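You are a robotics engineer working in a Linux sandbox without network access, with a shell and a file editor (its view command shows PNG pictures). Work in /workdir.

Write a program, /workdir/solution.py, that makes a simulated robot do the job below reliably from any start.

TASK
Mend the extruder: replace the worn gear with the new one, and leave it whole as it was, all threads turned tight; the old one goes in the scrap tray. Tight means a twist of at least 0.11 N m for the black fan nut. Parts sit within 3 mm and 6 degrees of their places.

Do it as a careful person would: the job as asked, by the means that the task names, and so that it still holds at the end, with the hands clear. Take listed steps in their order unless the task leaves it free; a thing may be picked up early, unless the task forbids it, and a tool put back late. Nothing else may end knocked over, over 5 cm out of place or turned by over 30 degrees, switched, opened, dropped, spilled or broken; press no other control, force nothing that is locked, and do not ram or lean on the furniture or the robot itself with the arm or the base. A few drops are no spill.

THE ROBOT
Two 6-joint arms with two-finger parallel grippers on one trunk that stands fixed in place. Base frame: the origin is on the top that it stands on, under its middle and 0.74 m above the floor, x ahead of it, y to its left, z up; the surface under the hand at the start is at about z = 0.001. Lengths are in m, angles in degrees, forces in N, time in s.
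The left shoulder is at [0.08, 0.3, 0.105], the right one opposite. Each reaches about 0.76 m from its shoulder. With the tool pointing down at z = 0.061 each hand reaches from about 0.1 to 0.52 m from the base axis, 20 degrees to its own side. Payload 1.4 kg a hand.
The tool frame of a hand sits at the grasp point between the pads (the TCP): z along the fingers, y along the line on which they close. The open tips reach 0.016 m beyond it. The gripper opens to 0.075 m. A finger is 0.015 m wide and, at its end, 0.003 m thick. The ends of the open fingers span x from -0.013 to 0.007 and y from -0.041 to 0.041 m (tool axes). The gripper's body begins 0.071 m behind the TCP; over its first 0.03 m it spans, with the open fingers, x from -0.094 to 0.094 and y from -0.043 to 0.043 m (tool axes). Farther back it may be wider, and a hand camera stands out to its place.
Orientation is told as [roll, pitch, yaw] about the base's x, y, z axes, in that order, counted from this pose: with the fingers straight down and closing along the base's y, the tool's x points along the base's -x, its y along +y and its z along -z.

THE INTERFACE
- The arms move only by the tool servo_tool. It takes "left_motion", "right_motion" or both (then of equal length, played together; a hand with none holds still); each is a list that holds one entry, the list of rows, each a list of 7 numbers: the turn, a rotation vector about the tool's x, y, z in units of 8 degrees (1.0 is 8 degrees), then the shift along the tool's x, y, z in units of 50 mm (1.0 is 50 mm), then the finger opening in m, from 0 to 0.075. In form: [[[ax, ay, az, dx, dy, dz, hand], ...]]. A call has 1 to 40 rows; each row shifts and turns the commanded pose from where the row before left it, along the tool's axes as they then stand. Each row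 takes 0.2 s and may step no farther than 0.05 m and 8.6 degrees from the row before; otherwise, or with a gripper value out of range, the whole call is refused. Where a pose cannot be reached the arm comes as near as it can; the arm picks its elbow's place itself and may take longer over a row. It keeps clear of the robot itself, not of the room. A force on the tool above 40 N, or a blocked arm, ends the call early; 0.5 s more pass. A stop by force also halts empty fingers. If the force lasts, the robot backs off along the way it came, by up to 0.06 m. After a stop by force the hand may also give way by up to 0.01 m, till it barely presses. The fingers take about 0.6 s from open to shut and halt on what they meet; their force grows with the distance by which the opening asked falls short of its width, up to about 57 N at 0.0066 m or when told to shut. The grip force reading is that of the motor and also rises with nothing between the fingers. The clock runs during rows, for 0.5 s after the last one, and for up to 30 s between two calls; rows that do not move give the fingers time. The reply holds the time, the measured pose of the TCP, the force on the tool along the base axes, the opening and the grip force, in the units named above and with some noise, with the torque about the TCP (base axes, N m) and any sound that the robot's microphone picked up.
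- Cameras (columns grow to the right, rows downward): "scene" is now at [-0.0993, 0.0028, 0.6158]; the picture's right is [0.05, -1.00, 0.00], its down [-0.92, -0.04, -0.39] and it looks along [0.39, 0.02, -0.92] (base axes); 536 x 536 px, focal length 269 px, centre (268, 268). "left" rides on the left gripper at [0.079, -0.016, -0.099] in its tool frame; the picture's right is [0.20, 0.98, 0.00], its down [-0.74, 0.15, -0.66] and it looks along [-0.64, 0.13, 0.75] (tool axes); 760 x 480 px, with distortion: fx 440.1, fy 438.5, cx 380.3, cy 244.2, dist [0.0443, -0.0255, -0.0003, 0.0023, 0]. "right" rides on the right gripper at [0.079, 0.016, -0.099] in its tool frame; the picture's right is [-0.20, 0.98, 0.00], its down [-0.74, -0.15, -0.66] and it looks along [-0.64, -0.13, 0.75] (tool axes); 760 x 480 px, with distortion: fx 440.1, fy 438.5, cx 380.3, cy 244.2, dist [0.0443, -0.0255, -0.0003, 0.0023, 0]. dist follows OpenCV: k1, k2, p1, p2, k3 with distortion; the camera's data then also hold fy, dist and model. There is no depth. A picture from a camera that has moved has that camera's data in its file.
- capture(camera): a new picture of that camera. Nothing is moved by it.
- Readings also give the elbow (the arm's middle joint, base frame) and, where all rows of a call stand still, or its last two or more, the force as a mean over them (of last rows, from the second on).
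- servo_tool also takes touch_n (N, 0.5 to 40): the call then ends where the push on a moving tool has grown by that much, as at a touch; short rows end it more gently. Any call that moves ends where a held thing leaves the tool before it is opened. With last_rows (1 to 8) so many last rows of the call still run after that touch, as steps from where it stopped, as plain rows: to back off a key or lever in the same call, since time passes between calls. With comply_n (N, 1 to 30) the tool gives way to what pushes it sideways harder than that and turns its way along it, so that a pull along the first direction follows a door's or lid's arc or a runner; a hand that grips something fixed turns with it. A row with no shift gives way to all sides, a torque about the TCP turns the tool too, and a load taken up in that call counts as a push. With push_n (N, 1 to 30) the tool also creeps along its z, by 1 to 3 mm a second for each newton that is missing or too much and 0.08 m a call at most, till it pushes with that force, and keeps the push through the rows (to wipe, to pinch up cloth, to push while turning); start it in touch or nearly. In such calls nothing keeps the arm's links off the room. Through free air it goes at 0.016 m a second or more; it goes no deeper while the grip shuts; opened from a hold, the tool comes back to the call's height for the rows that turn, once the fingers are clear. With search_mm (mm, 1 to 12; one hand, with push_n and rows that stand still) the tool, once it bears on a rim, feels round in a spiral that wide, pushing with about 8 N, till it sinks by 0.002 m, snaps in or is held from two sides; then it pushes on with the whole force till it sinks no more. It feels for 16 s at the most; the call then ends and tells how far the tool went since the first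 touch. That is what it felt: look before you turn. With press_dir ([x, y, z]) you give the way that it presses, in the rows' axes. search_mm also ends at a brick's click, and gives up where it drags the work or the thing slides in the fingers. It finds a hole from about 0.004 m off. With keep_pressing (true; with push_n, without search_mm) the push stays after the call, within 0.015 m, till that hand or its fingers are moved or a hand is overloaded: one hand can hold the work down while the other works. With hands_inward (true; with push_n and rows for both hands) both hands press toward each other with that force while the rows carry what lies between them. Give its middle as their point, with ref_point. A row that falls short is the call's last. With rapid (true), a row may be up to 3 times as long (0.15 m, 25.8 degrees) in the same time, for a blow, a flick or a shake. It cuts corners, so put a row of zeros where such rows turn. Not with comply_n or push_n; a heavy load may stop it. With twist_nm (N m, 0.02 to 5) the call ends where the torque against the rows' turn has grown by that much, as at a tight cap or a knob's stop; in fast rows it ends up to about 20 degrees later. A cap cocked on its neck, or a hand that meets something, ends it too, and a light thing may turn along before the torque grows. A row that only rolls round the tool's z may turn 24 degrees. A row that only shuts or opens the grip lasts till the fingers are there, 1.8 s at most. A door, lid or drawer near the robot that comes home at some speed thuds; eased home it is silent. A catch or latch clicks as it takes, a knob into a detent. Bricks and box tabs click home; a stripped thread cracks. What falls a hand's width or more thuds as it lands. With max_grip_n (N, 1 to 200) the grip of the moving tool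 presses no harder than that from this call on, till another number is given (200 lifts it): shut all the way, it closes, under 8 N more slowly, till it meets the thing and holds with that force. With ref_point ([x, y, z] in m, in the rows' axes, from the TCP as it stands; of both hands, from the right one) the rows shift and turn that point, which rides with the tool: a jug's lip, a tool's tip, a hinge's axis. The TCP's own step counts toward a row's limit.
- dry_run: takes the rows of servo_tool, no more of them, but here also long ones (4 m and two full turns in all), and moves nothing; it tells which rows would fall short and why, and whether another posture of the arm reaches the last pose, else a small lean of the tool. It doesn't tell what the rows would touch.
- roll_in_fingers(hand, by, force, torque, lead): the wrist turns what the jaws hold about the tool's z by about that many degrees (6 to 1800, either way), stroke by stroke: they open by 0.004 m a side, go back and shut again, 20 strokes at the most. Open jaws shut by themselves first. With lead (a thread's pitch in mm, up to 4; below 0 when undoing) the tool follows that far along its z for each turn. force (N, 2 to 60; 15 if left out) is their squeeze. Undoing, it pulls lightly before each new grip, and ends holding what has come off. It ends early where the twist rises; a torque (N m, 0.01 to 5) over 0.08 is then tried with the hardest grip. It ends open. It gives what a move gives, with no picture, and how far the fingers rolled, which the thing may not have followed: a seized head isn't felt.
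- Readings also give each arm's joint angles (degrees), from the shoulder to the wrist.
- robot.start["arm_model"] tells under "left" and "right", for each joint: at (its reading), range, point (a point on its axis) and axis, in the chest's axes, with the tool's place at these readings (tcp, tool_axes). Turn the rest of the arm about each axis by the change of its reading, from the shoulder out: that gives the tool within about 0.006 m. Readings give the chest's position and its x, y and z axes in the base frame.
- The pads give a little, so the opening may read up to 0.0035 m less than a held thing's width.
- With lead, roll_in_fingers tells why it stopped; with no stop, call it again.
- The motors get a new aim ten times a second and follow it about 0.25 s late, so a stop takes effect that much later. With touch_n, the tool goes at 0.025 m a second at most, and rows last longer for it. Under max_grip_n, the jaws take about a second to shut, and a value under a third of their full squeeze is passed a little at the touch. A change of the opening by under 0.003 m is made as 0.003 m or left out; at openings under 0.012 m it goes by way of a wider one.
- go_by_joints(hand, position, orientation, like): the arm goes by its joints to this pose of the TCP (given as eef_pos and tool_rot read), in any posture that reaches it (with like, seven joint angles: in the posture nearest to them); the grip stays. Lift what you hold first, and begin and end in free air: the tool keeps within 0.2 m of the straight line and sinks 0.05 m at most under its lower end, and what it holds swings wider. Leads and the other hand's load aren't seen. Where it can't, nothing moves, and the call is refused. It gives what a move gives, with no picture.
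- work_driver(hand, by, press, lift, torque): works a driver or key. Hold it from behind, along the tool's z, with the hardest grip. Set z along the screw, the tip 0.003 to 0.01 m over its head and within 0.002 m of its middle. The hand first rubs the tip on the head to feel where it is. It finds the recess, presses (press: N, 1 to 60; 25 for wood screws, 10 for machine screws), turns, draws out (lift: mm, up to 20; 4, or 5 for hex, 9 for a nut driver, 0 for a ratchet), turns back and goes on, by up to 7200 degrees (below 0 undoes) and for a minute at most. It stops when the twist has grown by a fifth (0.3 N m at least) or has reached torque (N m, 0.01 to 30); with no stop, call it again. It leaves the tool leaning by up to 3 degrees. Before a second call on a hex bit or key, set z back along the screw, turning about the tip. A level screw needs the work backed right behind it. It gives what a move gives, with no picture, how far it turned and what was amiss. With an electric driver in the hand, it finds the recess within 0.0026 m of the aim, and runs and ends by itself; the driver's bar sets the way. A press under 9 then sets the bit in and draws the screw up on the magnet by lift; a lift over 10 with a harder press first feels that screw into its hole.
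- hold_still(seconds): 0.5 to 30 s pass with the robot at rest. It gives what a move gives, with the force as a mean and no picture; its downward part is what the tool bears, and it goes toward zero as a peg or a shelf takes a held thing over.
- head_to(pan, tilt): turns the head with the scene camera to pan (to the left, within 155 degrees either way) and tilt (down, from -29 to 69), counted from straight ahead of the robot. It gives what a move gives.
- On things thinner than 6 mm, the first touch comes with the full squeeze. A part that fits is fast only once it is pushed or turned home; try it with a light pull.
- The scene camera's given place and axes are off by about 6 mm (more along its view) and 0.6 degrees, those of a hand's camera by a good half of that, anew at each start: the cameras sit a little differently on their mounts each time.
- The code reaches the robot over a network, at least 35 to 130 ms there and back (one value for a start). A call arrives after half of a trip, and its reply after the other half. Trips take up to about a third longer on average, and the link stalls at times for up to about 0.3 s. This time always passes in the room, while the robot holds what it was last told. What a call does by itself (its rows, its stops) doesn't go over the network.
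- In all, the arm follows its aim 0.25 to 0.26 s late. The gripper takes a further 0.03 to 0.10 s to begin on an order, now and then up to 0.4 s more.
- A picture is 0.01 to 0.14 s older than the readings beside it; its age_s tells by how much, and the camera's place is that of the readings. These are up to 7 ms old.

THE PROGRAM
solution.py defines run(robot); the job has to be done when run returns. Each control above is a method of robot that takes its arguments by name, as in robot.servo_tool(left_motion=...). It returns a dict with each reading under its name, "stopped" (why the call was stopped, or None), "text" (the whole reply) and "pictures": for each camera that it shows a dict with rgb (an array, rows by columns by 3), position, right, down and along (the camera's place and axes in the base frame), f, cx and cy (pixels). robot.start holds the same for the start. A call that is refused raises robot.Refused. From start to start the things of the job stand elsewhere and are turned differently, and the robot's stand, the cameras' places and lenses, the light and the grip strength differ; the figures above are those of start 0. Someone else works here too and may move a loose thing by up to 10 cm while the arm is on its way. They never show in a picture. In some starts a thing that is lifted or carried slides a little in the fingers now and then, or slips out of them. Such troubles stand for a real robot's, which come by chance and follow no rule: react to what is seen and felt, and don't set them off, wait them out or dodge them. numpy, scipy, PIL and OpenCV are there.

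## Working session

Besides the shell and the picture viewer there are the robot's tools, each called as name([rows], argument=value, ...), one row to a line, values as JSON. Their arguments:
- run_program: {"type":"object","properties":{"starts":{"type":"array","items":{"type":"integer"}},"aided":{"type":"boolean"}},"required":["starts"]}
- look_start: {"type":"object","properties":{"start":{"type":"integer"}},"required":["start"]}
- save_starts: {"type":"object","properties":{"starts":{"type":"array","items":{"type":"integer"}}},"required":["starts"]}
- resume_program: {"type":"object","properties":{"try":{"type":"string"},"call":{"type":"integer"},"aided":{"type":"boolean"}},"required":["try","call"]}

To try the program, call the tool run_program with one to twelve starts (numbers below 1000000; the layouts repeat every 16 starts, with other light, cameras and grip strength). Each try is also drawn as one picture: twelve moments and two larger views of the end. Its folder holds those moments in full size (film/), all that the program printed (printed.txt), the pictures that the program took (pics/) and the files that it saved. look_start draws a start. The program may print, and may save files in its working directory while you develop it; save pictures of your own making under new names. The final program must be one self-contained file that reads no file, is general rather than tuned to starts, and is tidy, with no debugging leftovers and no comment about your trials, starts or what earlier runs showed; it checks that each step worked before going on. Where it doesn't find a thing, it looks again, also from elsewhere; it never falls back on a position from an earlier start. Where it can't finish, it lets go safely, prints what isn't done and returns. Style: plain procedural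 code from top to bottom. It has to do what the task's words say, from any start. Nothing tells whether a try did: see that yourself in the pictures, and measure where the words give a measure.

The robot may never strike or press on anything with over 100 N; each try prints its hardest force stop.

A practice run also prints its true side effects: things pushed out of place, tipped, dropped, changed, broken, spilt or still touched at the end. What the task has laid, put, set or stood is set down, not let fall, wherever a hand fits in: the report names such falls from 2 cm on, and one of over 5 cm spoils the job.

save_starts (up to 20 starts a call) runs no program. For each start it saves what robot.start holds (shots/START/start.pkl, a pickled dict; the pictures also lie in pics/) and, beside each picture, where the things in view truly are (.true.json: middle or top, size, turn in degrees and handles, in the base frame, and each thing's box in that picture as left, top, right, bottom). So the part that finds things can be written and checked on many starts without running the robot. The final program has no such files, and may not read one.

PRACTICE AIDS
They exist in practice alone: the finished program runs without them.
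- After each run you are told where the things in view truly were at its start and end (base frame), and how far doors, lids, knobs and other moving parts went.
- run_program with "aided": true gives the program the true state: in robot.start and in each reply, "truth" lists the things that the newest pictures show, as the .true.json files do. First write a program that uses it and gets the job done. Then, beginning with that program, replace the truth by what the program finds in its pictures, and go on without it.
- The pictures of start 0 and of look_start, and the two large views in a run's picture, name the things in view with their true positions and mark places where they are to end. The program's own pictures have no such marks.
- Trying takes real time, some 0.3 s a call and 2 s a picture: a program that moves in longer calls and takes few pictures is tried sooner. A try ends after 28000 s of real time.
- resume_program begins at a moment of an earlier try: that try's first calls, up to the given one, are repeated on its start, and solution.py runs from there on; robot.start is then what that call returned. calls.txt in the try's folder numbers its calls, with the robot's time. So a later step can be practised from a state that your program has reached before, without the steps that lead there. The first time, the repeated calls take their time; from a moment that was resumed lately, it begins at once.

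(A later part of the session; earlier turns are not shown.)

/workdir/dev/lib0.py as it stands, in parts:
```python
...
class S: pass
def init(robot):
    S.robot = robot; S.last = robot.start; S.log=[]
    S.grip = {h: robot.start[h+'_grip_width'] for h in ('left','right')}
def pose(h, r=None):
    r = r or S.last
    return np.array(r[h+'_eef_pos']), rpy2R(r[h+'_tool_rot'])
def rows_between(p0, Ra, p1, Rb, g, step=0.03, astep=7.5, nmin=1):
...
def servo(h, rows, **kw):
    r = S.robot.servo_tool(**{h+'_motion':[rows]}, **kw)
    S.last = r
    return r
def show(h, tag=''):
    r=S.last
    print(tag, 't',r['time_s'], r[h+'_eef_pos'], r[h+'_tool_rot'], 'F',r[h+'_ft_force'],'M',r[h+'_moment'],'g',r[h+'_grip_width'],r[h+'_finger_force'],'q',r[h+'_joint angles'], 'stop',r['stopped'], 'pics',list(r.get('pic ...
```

run_program(starts=[0], aided=true)

```text
start 0: the program ran to its end; ended at 25 s after 29 calls; force stops 0; side effects: none; picture: runs/002_start0/film.png
truly, at the start (base frame, m): new gear middle [0.196, -0.163, 0.009], turned 155.0 degrees; extruder cover middle [0.255, 0.017, 0.082], turned -90.0 degrees; heat sink middle [0.255, 0.018, 0.091], turned -90.0 degrees; cooling fan middle [0.255, 0.018, 0.102], turned -90.0 degrees; fan guard middle [0.255, 0.018, 0.11], turned -90.0 degrees; black fan nut middle [0.271, 0.001, 0.119], turned -90.0 degrees; black fan nut middle [0.239, 0.034, 0.119], turned -90.0 degrees; scrap tray top [0.345, 0.084, 0.006], turned -65.0 degrees; stepper driver middle [0.38, -0.287, 0.014], turned -90.0 degrees; stepper driver middle [0.38, -0.342, 0.014], turned -90.0 degrees; stepper driver middle [0.32, -0.287, 0.014], turned -90.0 degrees; stepper driver middle [0.32, -0.342, 0.014], turned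 -90.0 degrees; plug-in relay middle [0.255, -0.288, 0.017], turned -90.0 degrees; plug-in relay middle [0.255, -0.343, 0.017], turned -90.0 degrees; scrap tray middle [0.345, 0.084, 0.013], turned -65.0 degrees; leaflet middle [0.569, -0.502, 0.133], turned -90.0 degrees
truly, at the end (base frame, m): new gear middle [0.196, -0.163, 0.009], turned 155.0 degrees; shaft bearing middle [0.255, 0.018, 0.073], turned -90.0 degrees; extruder cover middle [0.255, 0.017, 0.082], turned -90.0 degrees; heat sink middle [0.255, 0.018, 0.091], turned -90.0 degrees; cooling fan middle [0.255, 0.018, 0.102], turned -90.0 degrees; fan guard middle [0.255, 0.018, 0.11], turned -90.0 degrees; black fan nut middle [0.271, 0.001, 0.119], turned -90.0 degrees; black fan nut middle [0.239, 0.034, 0.119], turned -90.0 degrees; worn gear middle [0.255, 0.018, 0.062], turned -90.0 degrees; scrap tray top [0.345, 0.084, 0.006], turned -65.0 degrees; scrap tray middle [0.345, 0.084, 0.013], turned -65.0 degrees; stepper driver middle [0.38, -0.287, 0.014], turned -90.0 degrees; stepper driver middle [0.38, -0.342, 0.014], turned -90.0 degrees; stepper driver middle [0.32, -0.287, 0.014], turned -90.0 degrees; stepper driver middle [0.32, -0.342, 0.014], turned -90.0 degrees; plug-in relay middle [0.255, -0.288, 0.017], turned -90.0 degrees
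3] g 0.075 0.0 q [48.4, 38.0, 0.0, 36.7, 86.2, 108.6, 45.2] stop None pics []
x-1mm t 11.2 [0.3766, -0.0216, 0.1976] [-1.1, -26.3, 0.2] F [1.9, -3.4, 2.1] M [-0.04, -0.06, 0.0] g 0.075 0.1 q [48.4, 37.5, 0.0, 37.4, 86.2, 108.6, 45.3] stop None pics []
x-1mm t 12.0 [0.3746, -0.0206, 0.1959] [-0.7, -25.9, 0.0] F [0.1, 1.6, -0.5] M [-0.02, -0.01, -0.02] g 0.075 0.1 q [48.5, 37.3, 0.0, 38.1, 86.3, 108.7, 45.4] stop None pics []
x-1mm t 12.8 [0.3716, -0.0188, 0.1947] [-0.2, -25.5, -0.2] F [2.4, -3.4, 1.6] M [0.02, 0.0, -0.01] g 0.075 0.0 q [48.7, 36.7, 0.0, 39.3, 86.3, 108.7, 45.5] stop None pics []
x-1mm t 13.6 [0.3716, -0.0187, 0.1943] [-0.2, -25.5, -0.2] F [1.9, -1.2, 0.4] M [-0.02, -0.05, 0.01] g 0.075 0.1 q [48.7, 36.8, 0.0, 39.3, 86.3, 108.7, 45.5] stop None pics []
x+1mm t 14.4 [0.3716, -0.0187, 0.1943] [-0.2, -25.4, -0.2] F [1.1, -1.0, 1.0] M [0.01, -0.02, -0.02] g 0.075 0.1 q [48.7, 36.8, 0.0, 39.3, 86.3, 108.6, 45.5] stop None pics []
x+1mm t 15.2 [0.3742, -0.0205, 0.1967] [-0.8, -26.0, 0.1] F [-2.0, 3.0, -1.9] M [-0.02, -0.04, 0.0] g 0.075 0.0 q [48.5, 37.1, 0.0, 38.2, 86.3, 108.6, 45.5] stop None pics []
x+1mm t 16.0 [0.3745, -0.0211, 0.1976] [-1.0, -26.1, 0.2] F [-1.9, 1.1, -1.1] M [-0.06, -0.05, 0.03] g 0.075 0.0 q [48.6, 37.2, 0.0, 38.0, 86.3, 108.6, 45.5] stop None pics []
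x+1mm t 16.8 [0.3773, -0.0227, 0.1986] [-1.5, -26.5, 0.5] F [-1.8, 1.2, -1.2] M [-0.06, -0.06, -0.02] g 0.075 0.0 q [48.5, 37.7, 0.0, 36.9, 86.2, 108.6, 45.5] stop None pics []
above [0.255, 0.018, 0.15] [0, 0, 0] t 18.3 [0.2499, 0.0235, 0.1514] [1.1, 0.9, -0.3] F [1.4, -1.6, 1.3] M [0.03, 0.03, -0.05] g 0.075 0.1 q [49.8, 22.2, 0.0, 72.1, 87.1, 90.0, 49.5] stop None pics []
above [0.255, 0.018, 0.15] [0, 0, -45] t 20.3 [0.2556, 0.0166, 0.1499] [-0.4, -0.4, -44.6] F [1.4, -1.9, 1.3] M [-0.04, 0.02, 0.04] g 0.075 0.1 q [54.0, 26.7, 0.0, 65.8, 87.2, 89.7, 9.5] stop None pics []
above [0.255, 0.018, 0.15] [0, 0, -90] t 22.4 [0.2546, 0.0174, 0.1489] [-0.2, 0.5, -89.7] F [1.1, -2.3, 0.5] M [-0.04, 0.0, -0.02] g 0.075 0.0 q [59.2, 25.7, 0.0, 67.5, 87.3, 90.1, -30.5] stop None pics []
above [0.255, 0.1, 0.16] [0, 0, -90] t 23.7 [0.255, 0.102, 0.1611] [-0.3, 0.4, -90.4] F [0.7, -2.3, 1.2] M [0.03, 0.0, 0.06] g 0.075 0.1 q [51.2, 9.3, 0.0, 86.4, 84.8, 90.0, -39.3] stop None pics []
side [0.255, 0.08, 0.08] [0, -20, -90] t 24.9 [0.2553, 0.0789, 0.0809] [0.5, -20.1, -90.1] F [-0.8, 0.2, 0.8] M [0.05, 0.02, 0.03] g 0.075 0.0 q [46.6, -1.2, 0.0, 115.3, 50.7, 76.7, -41.6] stop None pics []
```

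```bash
cd /workdir; ls runs runs/002_start0 runs/002_start0/pics; cut -c1-420 runs/002_start0/printed.txt | head -60; cat runs/002_start0/calls.txt | cut -c1-200 | head
```

```text
runs:
002_start0

runs/002_start0:
calls.txt
film
film.png
pics
printed.txt
solution.py

runs/002_start0/pics:
000_left.json
000_left.png
000_right.json
000_right.png
000_scene.json
000_scene.png
003_left.json
003_left.png
005_left.json
005_left.png
008_left.json
008_left.png
010_left.json
010_left.png
025_left.json
025_left.png
027_left.json
027_left.png
030_left.json
030_left.png
033_left.json
033_left.png
['Refused', 'start']
dict_keys(['stopped', 'text', 'time_s', 'left_eef_pos', 'left_tool_rot', 'left_ft_force', 'left_moment', 'left_grip_width', 'left_finger_force', 'left_joint angles', 'left_elbow', 'right_eef_pos', 'right_tool_rot', 'right_ft_force', 'right_moment', 'right_grip_width', 'right_finger_force', 'right_joint angles', 'right_elbow', 'chest position', 'chest axes', 'head pan, tilt', 'truth', 'pictures', 'arm_model'])
up [0.33, 0.25, 0.22] [0, 0, 0] t 1.2 [0.3665, 0.2738, 0.1668] [-0.3, -0.8, 0.0] F [1.5, 0.0, 0.7] M [-0.02, -0.02, -0.03] g 0.075 0.0 q [4.1, 17.9, 0.0, 74.1, 87.2, 89.8, 4.1] stop None pics []
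time_s: 1.2
left_eef_pos: [0.3665, 0.2738, 0.1668]
left_tool_rot: [-0.3, -0.8, 0.0]
left_ft_force: [1.5, 0.0, 0.7]
left_moment: [-0.02, -0.02, -0.03]
left_grip_width: 0.075
left_finger_force: 0.0
left_joint angles: [4.1, 17.9, 0.0, 74.1, 87.2, 89.8, 4.1]
left_elbow: [0.1608, 0.293, 0.3559]
left hand out of reach, approached as far as the arm can: row 3 (row 3: joint 4 at its end (1 is at the shoulder); short by 0.014 m and 0.0 degrees)
right_eef_pos: [0.3975, -0.2978, 0.1308]
right_tool_rot: [0.2, 0.1, -0.1]
right_ft_force: [0.0, -0.8, -0.3]
right_moment: [-0.03, -0.01, 0.01]
right_grip_width: 0.075
right_finger_force: 0.1
right_joint angles: [0.3, 24.9, 0.0, 72.9, 82.4, 89.8, 0.4]
right_elbow: [0.1911, -0.2991, 0.3451]
left joints allow a turn about the tool's z of: [130.0, -120.0]
chest position: [-0.0, 0.0001, 0.1049]
chest axes: [[1.0, 0.0, 0.0], [0.0, 1.0, 0.0], [0.0, 0.0, 1.0]]
head pan, tilt: [2.7, 66.8]
dict_keys(['stopped', 'text', 'time_s', 'left_eef_pos', 'left_tool_rot', 'left_ft_force', 'left_moment', 'left_grip_width', 'left_finger_force', 'left_joint angles', 'left_elbow', 'left hand out of reach, approached as far as the arm can', 'right_eef_pos', 'right_tool_rot', 'right_ft_force', 'right_moment', 'right_grip_width', 'right_finger_force', 'right_joint angles', 'right_elbow', "left joints allow a turn about 
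leaf [0.33, 0.05, 0.24] [0, -25, 0] t 3.5 [0.3287, 0.0493, 0.2397] [-0.4, -24.9, 0.1] F [-0.8, 2.6, -1.6] M [-0.03, -0.02, -0.04] g 0.075 0.0 q [46.3, 18.1, 0.0, 56.3, 87.5, 107.5, 43.5] stop None pics []
taken
dict_keys(['stopped', 'text', 'taken', 'truth', 'pictures'])
leaf [0.4, 0.1, 0.2] [0, -30, 0] t 5.0 [0.4003, 0.1019, 0.2002] [0.9, -29.4, -0.2] F [1.7, -0.7, 1.1] M [0.02, 0.03, 0.02] g 0.075 0.0 q [34.1, 14.5, 0.0, 72.3, 68.6, 106.6, 30.4] stop None pics []
leaf [0.4, -0.05, 0.2] [0, -30, 0] t 6.8 [0.4063, -0.0358, 0.2025] [-2.5, -31.9, 1.1] F [0.5, 1.1, -1.7] M [-0.1, -0.13, 0.03] g 0.075 0.1 q [48.1, 43.3, 0.0, 27.4, 85.2, 111.7, 43.8] stop None pics []
above [0.255, 0.018, 0.18] [0, 0, 0] t 7.9 [0.3783, -0.023, 0.1974] [-1.3, -26.4, 0.3] F [1.3, -1.3, 0.3] M [-0.06, -0.05, 0.03] g 0.075 0.0 q [48.4, 38.0, 0.0, 36.7, 86.2, 108.6, 45.2] stop None pics []
[{'name': 'new gear', 'centre': [0.196, -0.163, 0.009], 'size': [0.017, 0.017, 0.014], 'yaw': 155.0, 'tilt': 0, 'foot_top_z': [0.002, 0.016]}, {'name': 'extruder cover', 'centre': [0.255, 0.017, 0.082], 'size': [0.042, 0.042, 0.008], 'yaw': -90.0, 'tilt': 0, 'foot_top_z': [0.078, 0.086]}, {'name': 'heat sink', 'centre': [0.255, 0.018, 0.091], 'size': [0.041, 0.041, 0.011], 'yaw': -90.0, 'tilt': 0, 'foot_top_z': [0.08
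zero t 8.8 [0.3783, -0.023, 0.1974] [-1.3, -26.4, 0.3] F [0.5, -1.3, 1.1] M [-0.06, -0.08, 0.02] g 0.075 0.0 q [48.4, 38.0, 0.0, 36.7, 86.2, 108.6, 45.2] stop None pics []
zero t 9.6 [0.3783, -0.023, 0.1974] [-1.3, -26.4, 0.3] F [1.4, -1.3, 0.7] M [-0.01, -0.09, 0.0] g 0.075 0.0 q [48.4, 38.0, 0.0, 36.7, 86.2, 108.6, 45.2] stop None pics []
zero t 10.4 [0.3783, -0.023, 0.1974] [-1.3, -26.4, 0.3] F [0.4, -1.9, 1.3] M [-0.05, -0.04, 0.03] g 0.075 0.0 q [48.4, 38.0, 0.0, 36.7, 86.2, 108.6, 45.2] stop None pics []
x-1mm t 11.2 [0.3766, -0.0216, 0.1976] [-1.1, -26.3, 0.2] F [1.9, -3.4, 2.1] M [-0.04, -0.06, 0.0] g 0.075 0.1 q [48.4, 37.5, 0.0, 37.4, 86.2, 108.6, 45.3] stop None pics []
x-1mm t 12.0 [0.3746, -0.0206, 0.1959] [-0.7, -25.9, 0.0] F [0.1, 1.6, -0.5] M [-0.02, -0.01, -0.02] g 0.075 0.1 q [48.5, 37.3, 0.0, 38.1, 86.3, 108.7, 45.4] stop None pics []
x-1mm t 12.8 [0.3716, -0.0188, 0.1947] [-0.2, -25.5, -0.2] F [2.4, -3.4, 1.6] M [0.02, 0.0, -0.01] g 0.075 0.0 q [48.7, 36.7, 0.0, 39.3, 86.3, 108.7, 45.5] stop None pics []
x-1mm t 13.6 [0.3716, -0.0187, 0.1943] [-0.2, -25.5, -0.2] F [1.9, -1.2, 0.4] M [-0.02, -0.05, 0.01] g 0.075 0.1 q [48.7, 36.8, 0.0, 39.3, 86.3, 108.7, 45.5] stop None pics []
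x+1mm t 14.4 [0.3716, -0.0187, 0.1943] [-0.2, -25.4, -0.2] F [1.1, -1.0, 1.0] M [0.01, -0.02, -0.02] g 0.075 0.1 q [48.7, 36.8, 0.0, 39.3, 86.3, 108.6, 45.5] stop None pics []
x+1mm t 15.2 [0.3742, -0.0205, 0.1967] [-0.8, -26.0, 0.1] F [-2.0, 3.0, -1.9] M [-0.02, -0.04, 0.0] g 0.075 0.0 q [48.5, 37.1, 0.0, 38.2, 86.3, 108.6, 45.5] stop None pics []
x+1mm t 16.0 [0.3745, -0.0211, 0.1976] [-1.0, -26.1, 0.2] F [-1.9, 1.1, -1.1] M [-0.06, -0.05, 0.03] g 0.075 0.0 q [48.6, 37.2, 0.0, 38.0, 86.3, 108.6, 45.5] stop None pics []
x+1mm t 16.8 [0.3773, -0.0227, 0.1986] [-1.5, -26.5, 0.5] F [-1.8, 1.2, -1.2] M [-0.06, -0.06, -0.02] g 0.075 0.0 q [48.5, 37.7, 0.0, 36.9, 86.2, 108.6, 45.5] stop None pics []
above [0.255, 0.018, 0.15] [0, 0, 0] t 18.3 [0.2499, 0.0235, 0.1514] [1.1, 0.9, -0.3] F [1.4, -1.6, 1.3] M [0.03, 0.03, -0.05] g 0.075 0.1 q [49.8, 22.2, 0.0, 72.1, 87.1, 90.0, 49.5] stop None pics []
above [0.255, 0.018, 0.15] [0, 0, -45] t 20.3 [0.2556, 0.0166, 0.1499] [-0.4, -0.4, -44.6] F [1.4, -1.9, 1.3] M [-0.04, 0.02, 0.04] g 0.075 0.1 q [54.0, 26.7, 0.0, 65.8, 87.2, 89.7, 9.5] stop None pics []
above [0.255, 0.018, 0.15] [0, 0, -90] t 22.4 [0.2546, 0.0174, 0.1489] [-0.2, 0.5, -89.7] F [1.1, -2.3, 0.5] M [-0.04, 0.0, -0.02] g 0.075 0.0 q [59.2, 25.7, 0.0, 67.5, 87.3, 90.1, -30.5] stop None pics []
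above [0.255, 0.1, 0.16] [0, 0, -90] t 23.7 [0.255, 0.102, 0.1611] [-0.3, 0.4, -90.4] F [0.7, -2.3, 1.2] M [0.03, 0.0, 0.06] g 0.075 0.1 q [51.2, 9.3, 0.0, 86.4, 84.8, 90.0, -39.3] stop None pics []
side [0.255, 0.08, 0.08] [0, -20, -90] t 24.9 [0.2553, 0.0789, 0.0809] [0.5, -20.1, -90.1] F [-0.8, 0.2, 0.8] M [0.05, 0.02, 0.03] g 0.075 0.0 q [46.6, -1.2, 0.0, 115.3, 50.7, 76.7, -41.6] stop None pics []
1 1.2 s servo_tool
2 3.5 s servo_tool
3 3.6 s capture
4 5.0 s servo_tool
5 5.0 s capture
6 6.8 s servo_tool
7 6.9 s capture
8 7.9 s servo_tool
9 8.0 s capture
10 8.8 s servo_tool
```

```bash
cd /workdir; cat > dev/mont.py <<'EOF'
import sys
from PIL import Image, ImageDraw
def mont(files, out, cols=2, scale=1.0, crop=None):
    ims=[Image.open(f).convert('RGB') for f in files]
    if crop: ims=[i.crop(crop) for i in ims]
    w=max(i.width for i in ims); h=max(i.height for i in ims)
    w=int(w*scale); h=int(h*scale)
    rows=(len(ims)+cols-1)//cols
    W=Image.new('RGB',(w*cols,h*rows))
    for k,(i,f) in enumerate(zip(ims,files)):
        i=i.resize((int(i.width*scale),int(i.height*scale)),Image.LANCZOS)
        ImageDraw.Draw(i).text((3,3),f.split('/')[-1],fill=(0,255,0))
        W.paste(i,(w*(k%cols),h*(k//cols)))
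    W.save(out)
if __name__=='__main__':
    import argparse
    a=argparse.ArgumentParser(); a.add_argument('files',nargs='+'); a.add_argument('-o',default='/workdir/pics/m.png'); a.add_argument('-c',type=int,default=2); a.add_argument('-s',type=float,default=1.0); a.add_argument('--crop',default=None)
    a=a.parse_args()
    mont(a.files,a.o,a.c,a.s,tuple(map(int,a.crop.split(','))) if a.crop else None)
EOF
cd runs/002_start0/pics; python3 /workdir/dev/mont.py 003_left.png 005_left.png 025_left.png 027_left.png 030_left.png 033_left.png
```

```text
(no output)
```

View /workdir/pics/m.png

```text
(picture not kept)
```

```bash
cd /workdir; python3 -c "
from PIL import Image
P='runs/002_start0/pics/'
W=Image.new('RGB',(1520,1500))
a=Image.open(P+'005_left.png').crop((0,0,480,420)).rotate(180).resize((960,840),Image.LANCZOS); W.paste(a,(0,0))
a=Image.open(P+'033_left.png').crop((260,140,440,450)).rotate(180).resize((540,930),Image.LANCZOS); W.paste(a,(970,0))
a=Image.open(P+'008_left.png').rotate(180).resize((950,600),Image.LANCZOS); W.paste(a,(0,860))
W.save('pics/m.png')"
```

```text
(no output)
```

View /workdir/pics/m.png

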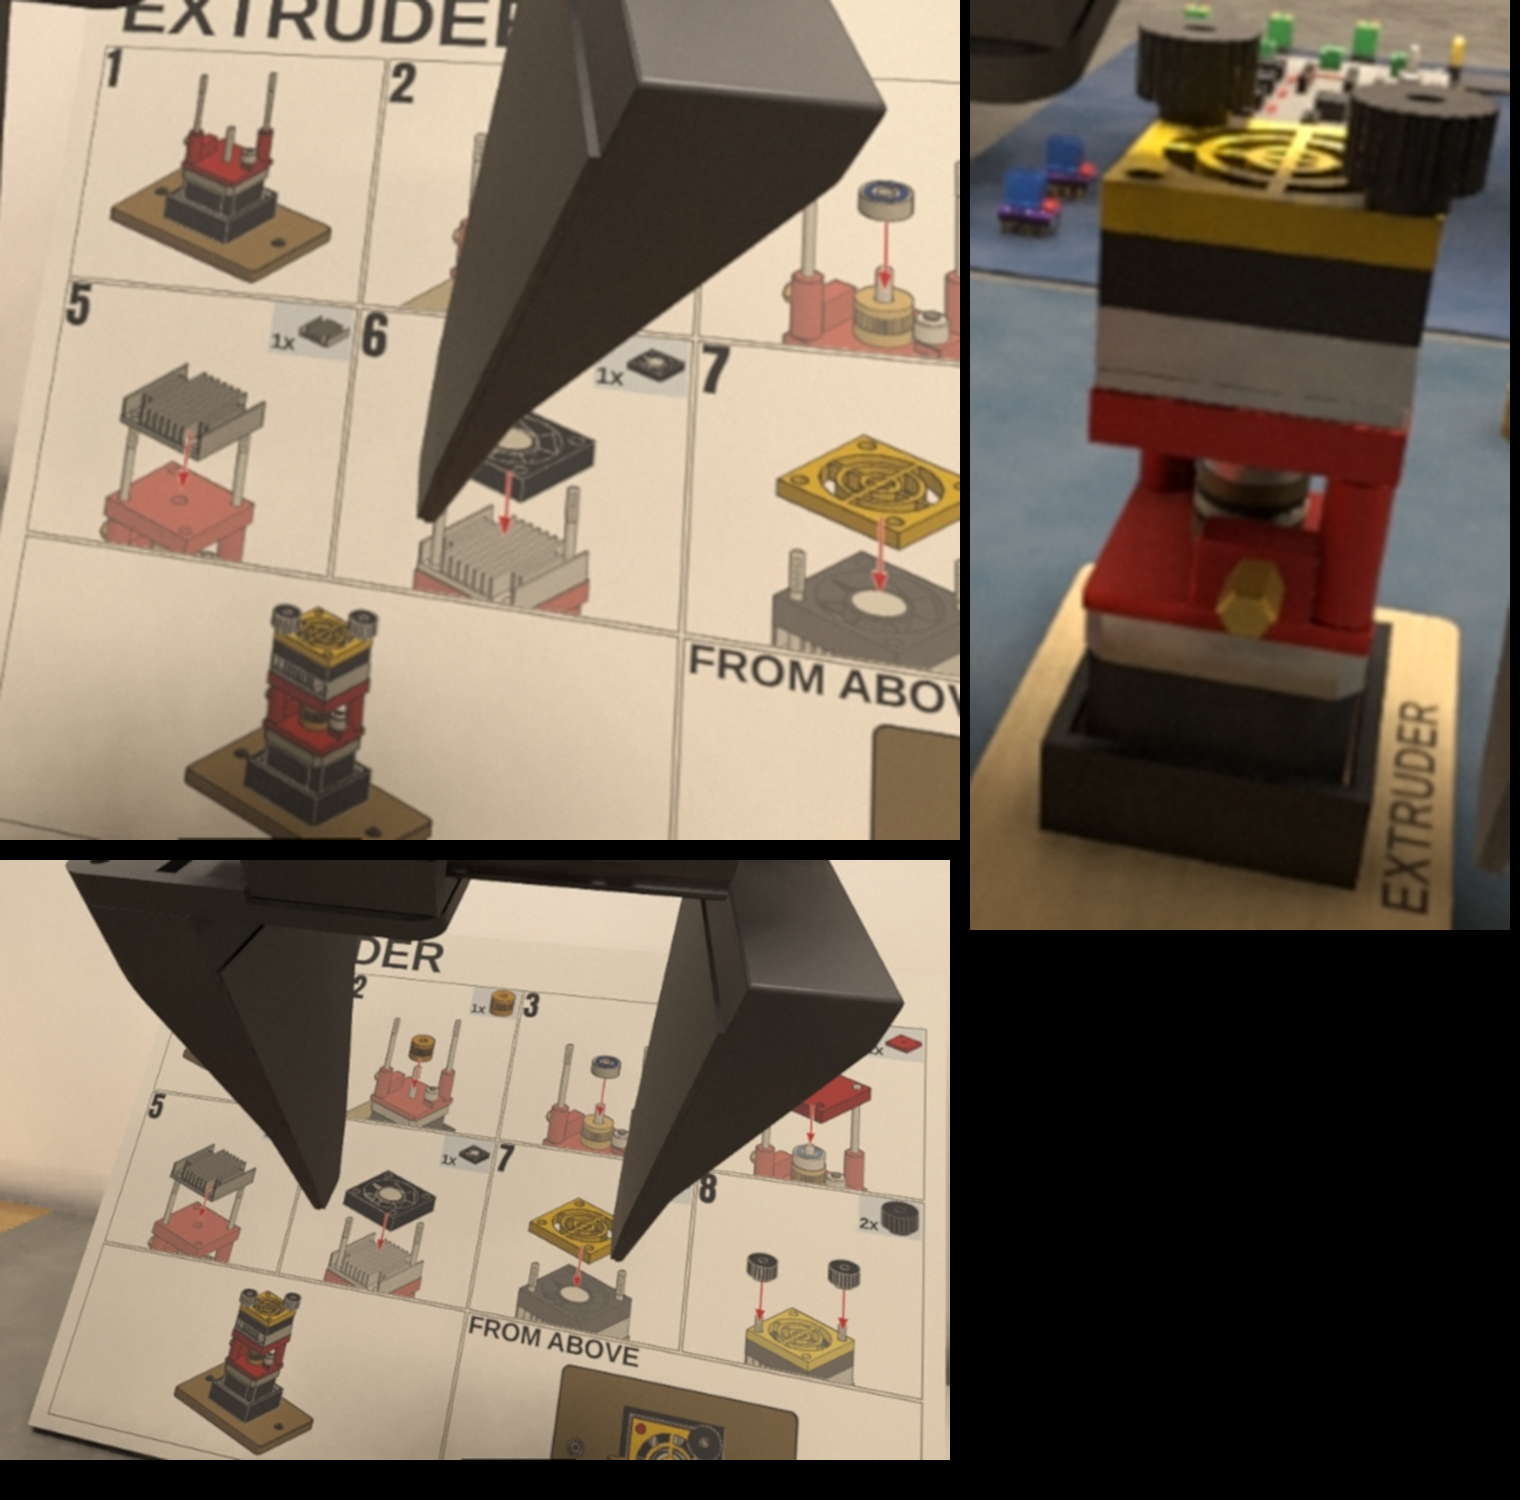

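```bash
cd /workdir; cat > dev/kin.py <<'EOF'
import numpy as np, pickle
from scipy.spatial.transform import Rotation as Rot
from scipy.optimize import least_squares
np.set_printoptions(precision=4, suppress=True, linewidth=150)
R0 = np.diag([-1., 1., -1.])
def rpy2R(rpy): return Rot.from_euler('xyz', rpy, degrees=True).as_matrix() @ R0
J=[0,1,3,4,5,6]
def fk(m,q,chest=np.array([0,0,0.105])):
    R=np.eye(3); t=np.zeros(3)
    for k,j in enumerate(J):
        a=np.array(m['axis'][j]); p=np.array(m['point'][j])
        Rj=Rot.from_rotvec(a/np.linalg.norm(a)*np.radians(q[k]-m['at'][j])).as_matrix()
        t=t+R@(p-Rj@p); R=R@Rj
    return R@np.array(m['tcp'])+t+chest, R@np.array(m['tool_axes']).T
def ik(m,p,R,q0=None):
    q0=np.array(m['at'])[J] if q0 is None else q0
    def f(q):
        a,b=fk(m,q); return np.r_[a-p, 0.2*Rot.from_matrix(b@R.T).as_rotvec()]
    s=least_squares(f,q0); return s.x,np.linalg.norm(s.fun)
if __name__=='__main__':
    s=pickle.load(open('shots/0/start.pkl','rb')); M=s['arm_model']
    print(fk(M['left'],[46.6,-1.2,115.3,50.7,76.7,-41.6]), rpy2R([0.5,-20.1,-90.1]))
    for r in np.arange(0.15,0.60,0.03):
        out=[]
        for z in [0.02,0.08,0.11,0.13,0.145,0.16,0.18,0.2]:
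            q,e=ik(M['left'],np.array([0.06+r,0.3,z]),rpy2R([0,0,0]))
            out.append(f'{q[3]:6.1f}'+(' ' if e<1e-4 else '*'))
        print(f'r={r:.2f}',*out, q)
    for x,y in [(0.255,0.018),(0.305,-0.032),(0.305,0.018),(0.255,0.068),(0.305,0.068),(0.305,0.118),(0.305,0.168)]:
        print(x,y,np.hypot(x-.06,y-.3).round(3),np.hypot(x-.06,y+.3).round(3))
EOF
python3 dev/kin.py; python3 -c "
import json
for k in ['025','027','030','033']: print(open(f'/workdir/runs/002_start0/pics/{k}_left.json').read())"
```

```text
(array([0.2552, 0.0794, 0.081 ]), array([[ 0.0011,  1.    ,  0.0082],
       [ 0.9392,  0.0018, -0.3435],
       [-0.3435,  0.0081, -0.9391]])) [[ 0.0016  1.      0.0081]
 [ 0.9391  0.0013 -0.3437]
 [-0.3437  0.0082 -0.9391]]
r=0.15   52.2    67.6    74.7    79.2    82.5    85.8    90.2    94.6  [  0.0032 -14.333   99.7311  94.6053  90.0002   0.0023]
r=0.18   51.0    66.0    73.0    77.5    80.9    84.3    88.8    93.3  [ 0.0027 -8.0881 94.8195 93.272  90.0002  0.0018]
r=0.21   50.7    65.2    72.1    76.7    80.1    83.5    88.0    92.7  [ 0.0023 -1.7153 89.0413 92.6774 90.0002  0.0014]
r=0.24   51.3    65.2    72.0    76.6    80.0    83.4    88.1    92.9  [ 0.002   4.8539 82.2753 92.8742 90.0002  0.0011]
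r=0.27   52.6    66.0    72.8    77.3    80.7    84.2    89.0    94.0  [ 0.0017 11.7472 74.2916 93.9645 90.0002  0.0008]
r=0.30   54.6    67.6    74.2    78.8    82.3    85.9    90.9    96.2  [ 0.0015 19.2113 64.6248 96.1673 90.0002  0.0006]
r=0.33   57.2    69.9    76.6    81.3    84.9    88.7    94.0   100.0  [  0.0013  27.8203  52.143  100.0402  90.0002   0.0004]
r=0.36   60.6    73.2    80.1    85.0    88.9    93.1    99.5   108.1  [  0.0012  39.9945  31.9374 108.0715  90.0002   0.0003]
r=0.39   64.9    77.8    85.1    90.7    95.6   101.6   113.2*  113.7* [  0.0013  50.1814  13.7748 113.7175  90.0008   0.0007]
r=0.42   70.6    84.6    94.2   107.0*  107.6*  108.2*  108.8*  109.4* [  0.0015  51.0983  13.7631 109.3511  90.0014   0.0011]
r=0.45   79.1   100.2*  101.8*  102.7*  103.3*  103.8*  104.4*  104.8* [  0.0016  51.9889  13.7575 104.8306  90.0018   0.0015]
r=0.48   92.1*   95.9*   97.4*   98.2*   98.8*   99.2*   99.8*  100.2* [  0.0016  52.8897  13.7571 100.1784  90.0021   0.0018]
r=0.51   87.8*   91.4*   92.8*   93.6*   94.1*   94.6*   95.1*   95.4* [ 0.0016 53.8284 13.7576 95.4183 90.0022  0.0022]
r=0.54   83.3*   86.8*   88.1*   88.9*   89.4*   89.8*   90.2*   90.6* [ 0.0015 54.8243 13.7531 90.5734 90.002   0.0024]
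r=0.57   78.7*   82.1*   83.3*   84.1*   84.5*   84.9*   85.3*   85.7* [ 0.0013 55.8799 13.7577 85.6543 90.0018  0.0026]
0.255 0.018 0.343 0.373
0.305 -0.032 0.413 0.363
0.305 0.018 0.374 0.401
0.255 0.068 0.303 0.416
0.305 0.068 0.337 0.442
0.305 0.118 0.305 0.485
0.305 0.168 0.278 0.528
{"position": [0.172, 0.0052, 0.2524], "right": [-0.1969, 0.9801, 0.0234], "down": [0.7508, 0.1354, 0.6465], "along": [0.6305, 0.1448, -0.7625], "f": 440.1, "cx": 380.3, "cy": 244.2, "fy": 438.5, "dist": [0.0443, -0.0255, -0.0003, 0.0023, 0], "model": "radial", "age_s": 0.045}
{"position": [0.1869, 0.0609, 0.2494], "right": [0.5443, 0.8388, -0.0062], "down": [0.6332, -0.406, 0.6591], "along": [0.5503, -0.3626, -0.7521], "f": 440.1, "cx": 380.3, "cy": 244.2, "fy": 438.5, "dist": [0.0443, -0.0255, -0.0003, 0.0023, 0], "model": "radial", "age_s": 0.023}
{"position": [0.2376, 0.095, 0.2499], "right": [0.9783, 0.2071, -0.0033], "down": [0.1596, -0.7439, 0.6489], "along": [0.1319, -0.6354, -0.7609], "f": 440.1, "cx": 380.3, "cy": 244.2, "fy": 438.5, "dist": [0.0443, -0.0255, -0.0003, 0.0023, 0], "model": "radial", "age_s": 0.031}
{"position": [0.2376, 0.1868, 0.1477], "right": [0.9797, 0.1905, -0.0626], "down": [0.1465, -0.4673, 0.8718], "along": [0.1368, -0.8633, -0.4857], "f": 440.1, "cx": 380.3, "cy": 244.2, "fy": 438.5, "dist": [0.0443, -0.0255, -0.0003, 0.0023, 0], "model": "radial", "age_s": 0.031}
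```

```bash
cd /workdir; ls runs/002_start0/film; python3 -c "
from PIL import Image
import glob
for f in sorted(glob.glob('runs/002_start0/film/*'))[:20]+['runs/002_start0/film.png']: print(f, Image.open(f).size)"
```

```text
00_0s.png
01_0s.png
02_5s.png
03_5s.png
04_10s.png
05_10s.png
06_16s.png
07_16s.png
08_22s.png
09_22s.png
10_25s.png
11_25s.png
runs/002_start0/film/00_0s.png (640, 400)
runs/002_start0/film/01_0s.png (640, 400)
runs/002_start0/film/02_5s.png (640, 400)
runs/002_start0/film/03_5s.png (640, 400)
runs/002_start0/film/04_10s.png (640, 400)
runs/002_start0/film/05_10s.png (640, 400)
runs/002_start0/film/06_16s.png (640, 400)
runs/002_start0/film/07_16s.png (640, 400)
runs/002_start0/film/08_22s.png (640, 400)
runs/002_start0/film/09_22s.png (640, 400)
runs/002_start0/film/10_25s.png (640, 400)
runs/002_start0/film/11_25s.png (640, 400)
runs/002_start0/film.png (1280, 1000)
```

View /workdir/runs/002_start0/film.png

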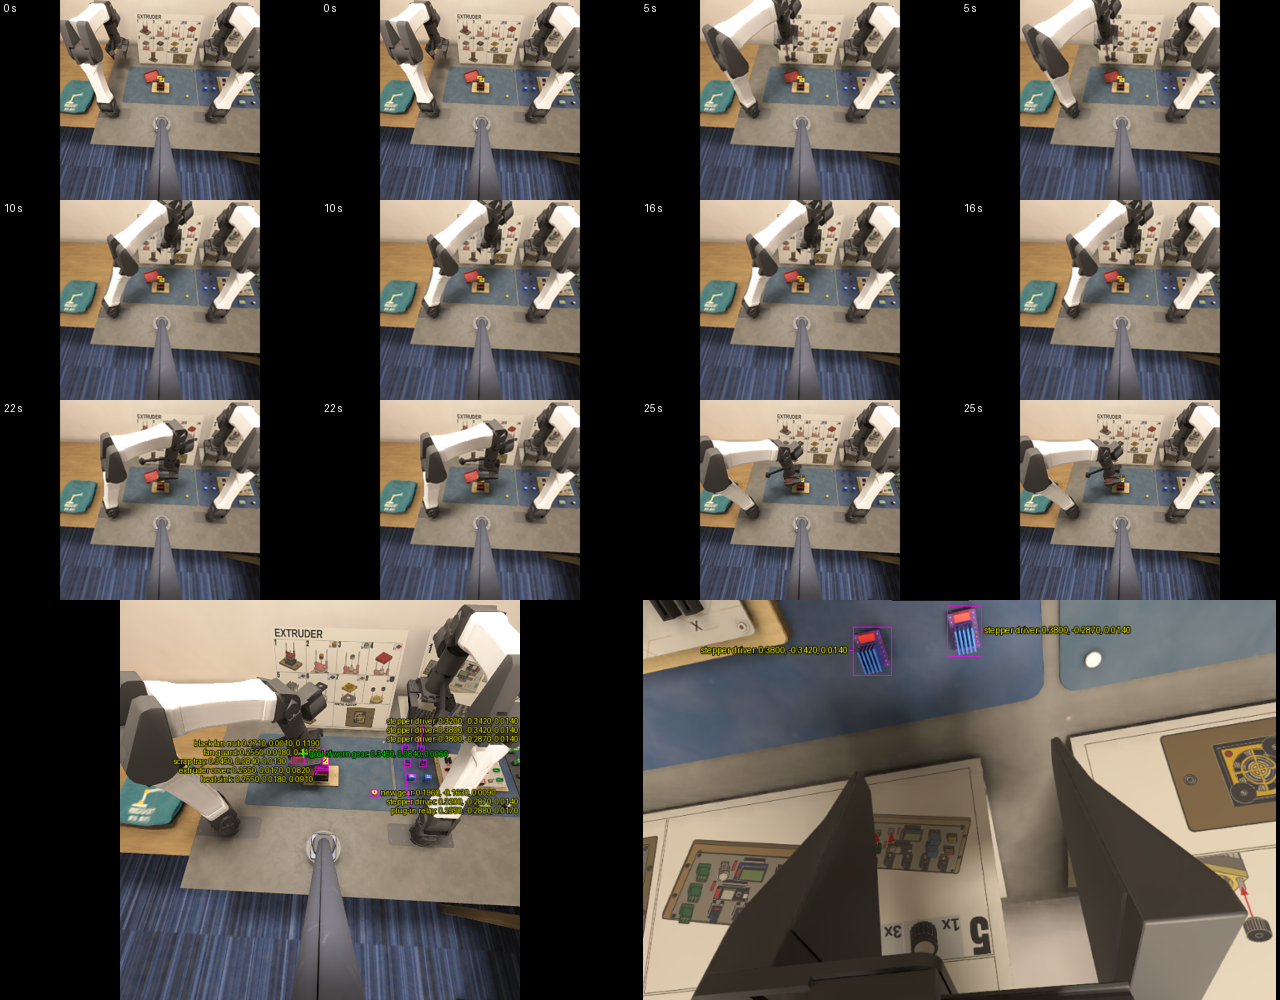

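```bash
cd /workdir; cat > dev/e2.py <<'EOF'
def run(robot):
    init(robot)
    h='left'
    def go(p, rpy, tag, g=0.075, hh='left', **k):
        p0,Ra = pose(hh)
        r=servo(hh, rows_between(p0,Ra,np.array(p),rpy2R(rpy),g,**k))
        show(hh, f'{tag} {p} {rpy}')
        for kk in r:
            if 'reach' in kk: print('   ',kk,r[kk])
        return r
    def step(d, tag, n=1, z=0, **kw):
        p0,Ra = pose(h); q0=np.array(S.last[h+'_joint angles'])
        dd=Ra.T@np.array(d)/1000/n/0.05
        servo(h,[[0,0,0,*map(float,dd),0.075]]*n+[[0,0,0,0,0,0,0.075]]*z, **kw)
        p1,Rb = pose(h)
        print(tag,d,n,z,'->',np.round((p1-p0)*1000,1),'rot',np.round(np.degrees(Rot.from_matrix(Rb@Ra.T).as_rotvec()),1),'dq',np.round(np.array(S.last[h+'_joint angles'])-q0,1),'F',S.last[h+'_ft_force'],'t',S.last['time_s'])
    go([0.33,0.15,0.12],[0,0,-30],'a')
    for d in ([1,0,0],[0,1,0],[0,0,1]):
        d=np.array(d)
        for k in range(5): step(d,'1mm')
        for k in range(5): step(-d,'1mm')
    for d in ([1,0,0],[0,1,0],[0,0,1]):
        d=np.array(d)
        for k in range(4): step(d*0.4,'.4mm')
        for k in range(4): step(-d*0.4,'.4mm')
    for d in ([1,0,0],[0,1,0],[0,0,1]):
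        d=np.array(d)
        for s in (1,1,-1,-1): step(d*5*s,'5mm')
        for s in (1,1,-1,-1): step(d*5*s,'5mm slow',n=8)
        for s in (1,1,-1,-1): step(d*5*s,'5mm wait',n=1,z=6)
    for k in range(3): step([0,0,0],'zero',z=5)
    for k in range(2):
        step([0,0,-30],'down',n=6); step([0,0,30],'up',n=6)
    for k in range(2):
        step([0,0,-30],'down',n=30); step([0,0,30],'up',n=30)
    go([0.33,0.15,0.12],[0,0,-30],'a')
    go([0.33,0.15,0.12],[0,0,-30],'a')
    go([0.33,0.15,0.12],[0,0,-30],'a')
    for g in (0.06,0.045,0.03,0.02,0.01,0.0):
        servo(h,[[0,0,0,0,0,0,g]]); show(h,f'g{g}'); robot.capture(camera='left')
    go([0.39,-0.25,0.10],[0,0,0],'r',hh='right')
    for g in (0.075,0.045,0.02,0.0):
        servo('right',[[0,0,0,0,0,0,g]]); show('right',f'g{g}'); robot.capture(camera='right')
EOF
cat dev/lib0.py dev/e2.py > solution.py
```

```text
(no output)
```

run_program(starts=[0])

```text
start 0: the program ran to its end; ended at 157 s after 126 calls; force stops 0; side effects: none; picture: runs/003_start0/film.png
truly, at the start (base frame, m): new gear middle [0.196, -0.163, 0.009], turned 155.0 degrees; extruder cover middle [0.255, 0.017, 0.082], turned -90.0 degrees; heat sink middle [0.255, 0.018, 0.091], turned -90.0 degrees; cooling fan middle [0.255, 0.018, 0.102], turned -90.0 degrees; fan guard middle [0.255, 0.018, 0.11], turned -90.0 degrees; black fan nut middle [0.271, 0.001, 0.119], turned -90.0 degrees; black fan nut middle [0.239, 0.034, 0.119], turned -90.0 degrees; scrap tray top [0.345, 0.084, 0.006], turned -65.0 degrees; stepper driver middle [0.38, -0.287, 0.014], turned -90.0 degrees; stepper driver middle [0.38, -0.342, 0.014], turned -90.0 degrees; stepper driver middle [0.32, -0.287, 0.014], turned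 -90.0 degrees; stepper driver middle [0.32, -0.342, 0.014], turned -90.0 degrees; plug-in relay middle [0.255, -0.288, 0.017], turned -90.0 degrees; plug-in relay middle [0.255, -0.343, 0.017], turned -90.0 degrees; scrap tray middle [0.345, 0.084, 0.013], turned -65.0 degrees; leaflet middle [0.569, -0.502, 0.133], turned -90.0 degrees
truly, at the end (base frame, m): new gear middle [0.196, -0.163, 0.009], turned 155.0 degrees; extruder cover middle [0.255, 0.017, 0.082], turned -90.0 degrees; heat sink middle [0.255, 0.018, 0.091], turned -90.0 degrees; cooling fan middle [0.255, 0.018, 0.102], turned -90.0 degrees; fan guard middle [0.255, 0.018, 0.11], turned -90.0 degrees; black fan nut middle [0.271, 0.001, 0.119], turned -90.0 degrees; black fan nut middle [0.239, 0.034, 0.119], turned -90.0 degrees; scrap tray top [0.345, 0.084, 0.006], turned -65.0 degrees; stepper driver middle [0.38, -0.287, 0.014], turned -90.0 degrees; stepper driver middle [0.32, -0.287, 0.014], turned -90.0 degrees; stepper driver middle [0.38, -0.342, 0.014], turned -90.0 degrees; scrap tray middle [0.345, 0.084, 0.013], turned -65.0 degrees; stepper driver middle [0.32, -0.342, 0.014], turned -90.0 degrees; plug-in relay middle [0.255, -0.288, 0.017], turned -90.0 degrees; plug-in relay middle [0.255, -0.343, 0.017], turned -90.0 degrees; leaflet middle [0.566, -0.017, 0.133], turned -90.0 degrees
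2] t 143.4
a [0.33, 0.15, 0.12] [0, 0, -30] t 144.2 [0.3299, 0.15, 0.1204] [0.1, 0.0, -30.2] F [-1.0, 0.6, 0.2] M [-0.03, -0.03, 0.01] g 0.075 0.0 q [29.2, 17.8, 0.0, 85.0, 77.3, 90.1, -0.9] stop None pics []
a [0.33, 0.15, 0.12] [0, 0, -30] t 145.0 [0.3301, 0.1508, 0.12] [0.0, 0.1, -29.8] F [1.3, 0.0, 0.4] M [0.0, 0.01, -0.03] g 0.075 0.1 q [29.0, 17.8, 0.0, 85.1, 77.2, 90.0, -0.8] stop None pics []
a [0.33, 0.15, 0.12] [0, 0, -30] t 145.8 [0.3298, 0.1499, 0.1201] [0.0, 0.1, -30.0] F [-1.1, 0.6, -0.4] M [-0.01, 0.0, -0.02] g 0.075 0.0 q [29.2, 17.8, 0.0, 85.0, 77.2, 90.0, -0.8] stop None pics []
g0.06 t 146.8 [0.3299, 0.1499, 0.1201] [0.0, 0.0, -30.0] F [0.2, -0.1, -0.6] M [-0.04, -0.02, 0.0] g 0.06 0.1 q [29.2, 17.8, 0.0, 85.1, 77.2, 90.0, -0.8] stop None pics []
g0.045 t 147.8 [0.3299, 0.1499, 0.1201] [0.0, 0.0, -30.0] F [0.0, 0.7, 0.9] M [-0.02, 0.03, -0.02] g 0.045 0.2 q [29.2, 17.8, 0.0, 85.1, 77.2, 90.0, -0.8] stop None pics []
g0.03 t 148.9 [0.3298, 0.1499, 0.1201] [0.0, 0.0, -30.0] F [0.3, 1.1, -0.3] M [-0.01, 0.01, 0.01] g 0.03 0.0 q [29.2, 17.8, 0.0, 85.1, 77.2, 90.0, -0.8] stop None pics []
g0.02 t 149.8 [0.3298, 0.1499, 0.1201] [0.0, 0.0, -30.0] F [-0.1, -0.1, -1.5] M [-0.03, 0.04, 0.01] g 0.02 0.1 q [29.2, 17.8, 0.0, 85.1, 77.2, 90.0, -0.8] stop None pics []
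g0.01 t 150.9 [0.3298, 0.1499, 0.1201] [0.0, 0.0, -30.0] F [-0.9, -0.8, -0.5] M [-0.05, -0.01, 0.02] g 0.01 0.0 q [29.2, 17.8, 0.0, 85.1, 77.2, 90.0, -0.8] stop None pics []
g0.0 t 152.0 [0.3298, 0.1499, 0.1201] [0.0, 0.0, -30.0] F [0.1, 0.4, -0.2] M [0.01, -0.03, 0.0] g 0.0 43.2 q [29.2, 17.8, 0.0, 85.1, 77.2, 90.0, -0.8] stop None pics []
r [0.39, -0.25, 0.1] [0, 0, 0] t 153.1 [0.3907, -0.2484, 0.0999] [0.2, 0.2, 0.1] F [0.6, 0.8, 0.4] M [-0.01, 0.0, 0.02] g 0.075 0.1 q [7.7, 23.9, 0.0, 81.4, 74.9, 89.7, 7.7] stop None pics []
g0.075 t 153.8 [0.3905, -0.2484, 0.0999] [0.2, 0.2, 0.1] F [1.2, 0.1, 0.9] M [0.0, 0.0, 0.02] g 0.075 0.0 q [7.7, 23.9, 0.0, 81.4, 74.9, 89.7, 7.6] stop None pics []
g0.045 t 154.9 [0.3905, -0.248, 0.0998] [-0.1, 0.2, 0.2] F [0.1, -0.8, -0.8] M [-0.02, 0.01, 0.0] g 0.045 0.0 q [7.9, 23.9, 0.0, 81.4, 74.9, 90.1, 7.7] stop None pics []
g0.02 t 156.0 [0.3905, -0.248, 0.0998] [-0.1, 0.2, 0.2] F [-0.2, -0.6, 0.0] M [-0.02, 0.05, 0.02] g 0.02 0.0 q [7.9, 23.9, 0.0, 81.4, 74.9, 90.0, 7.7] stop None pics []
g0.0 t 157.1 [0.3905, -0.248, 0.0999] [0.0, 0.2, 0.2] F [-0.4, 0.3, -0.6] M [-0.01, 0.0, -0.02] g 0.0 43.4 q [7.9, 23.9, 0.0, 81.4, 74.9, 90.0, 7.7] stop None pics []
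```

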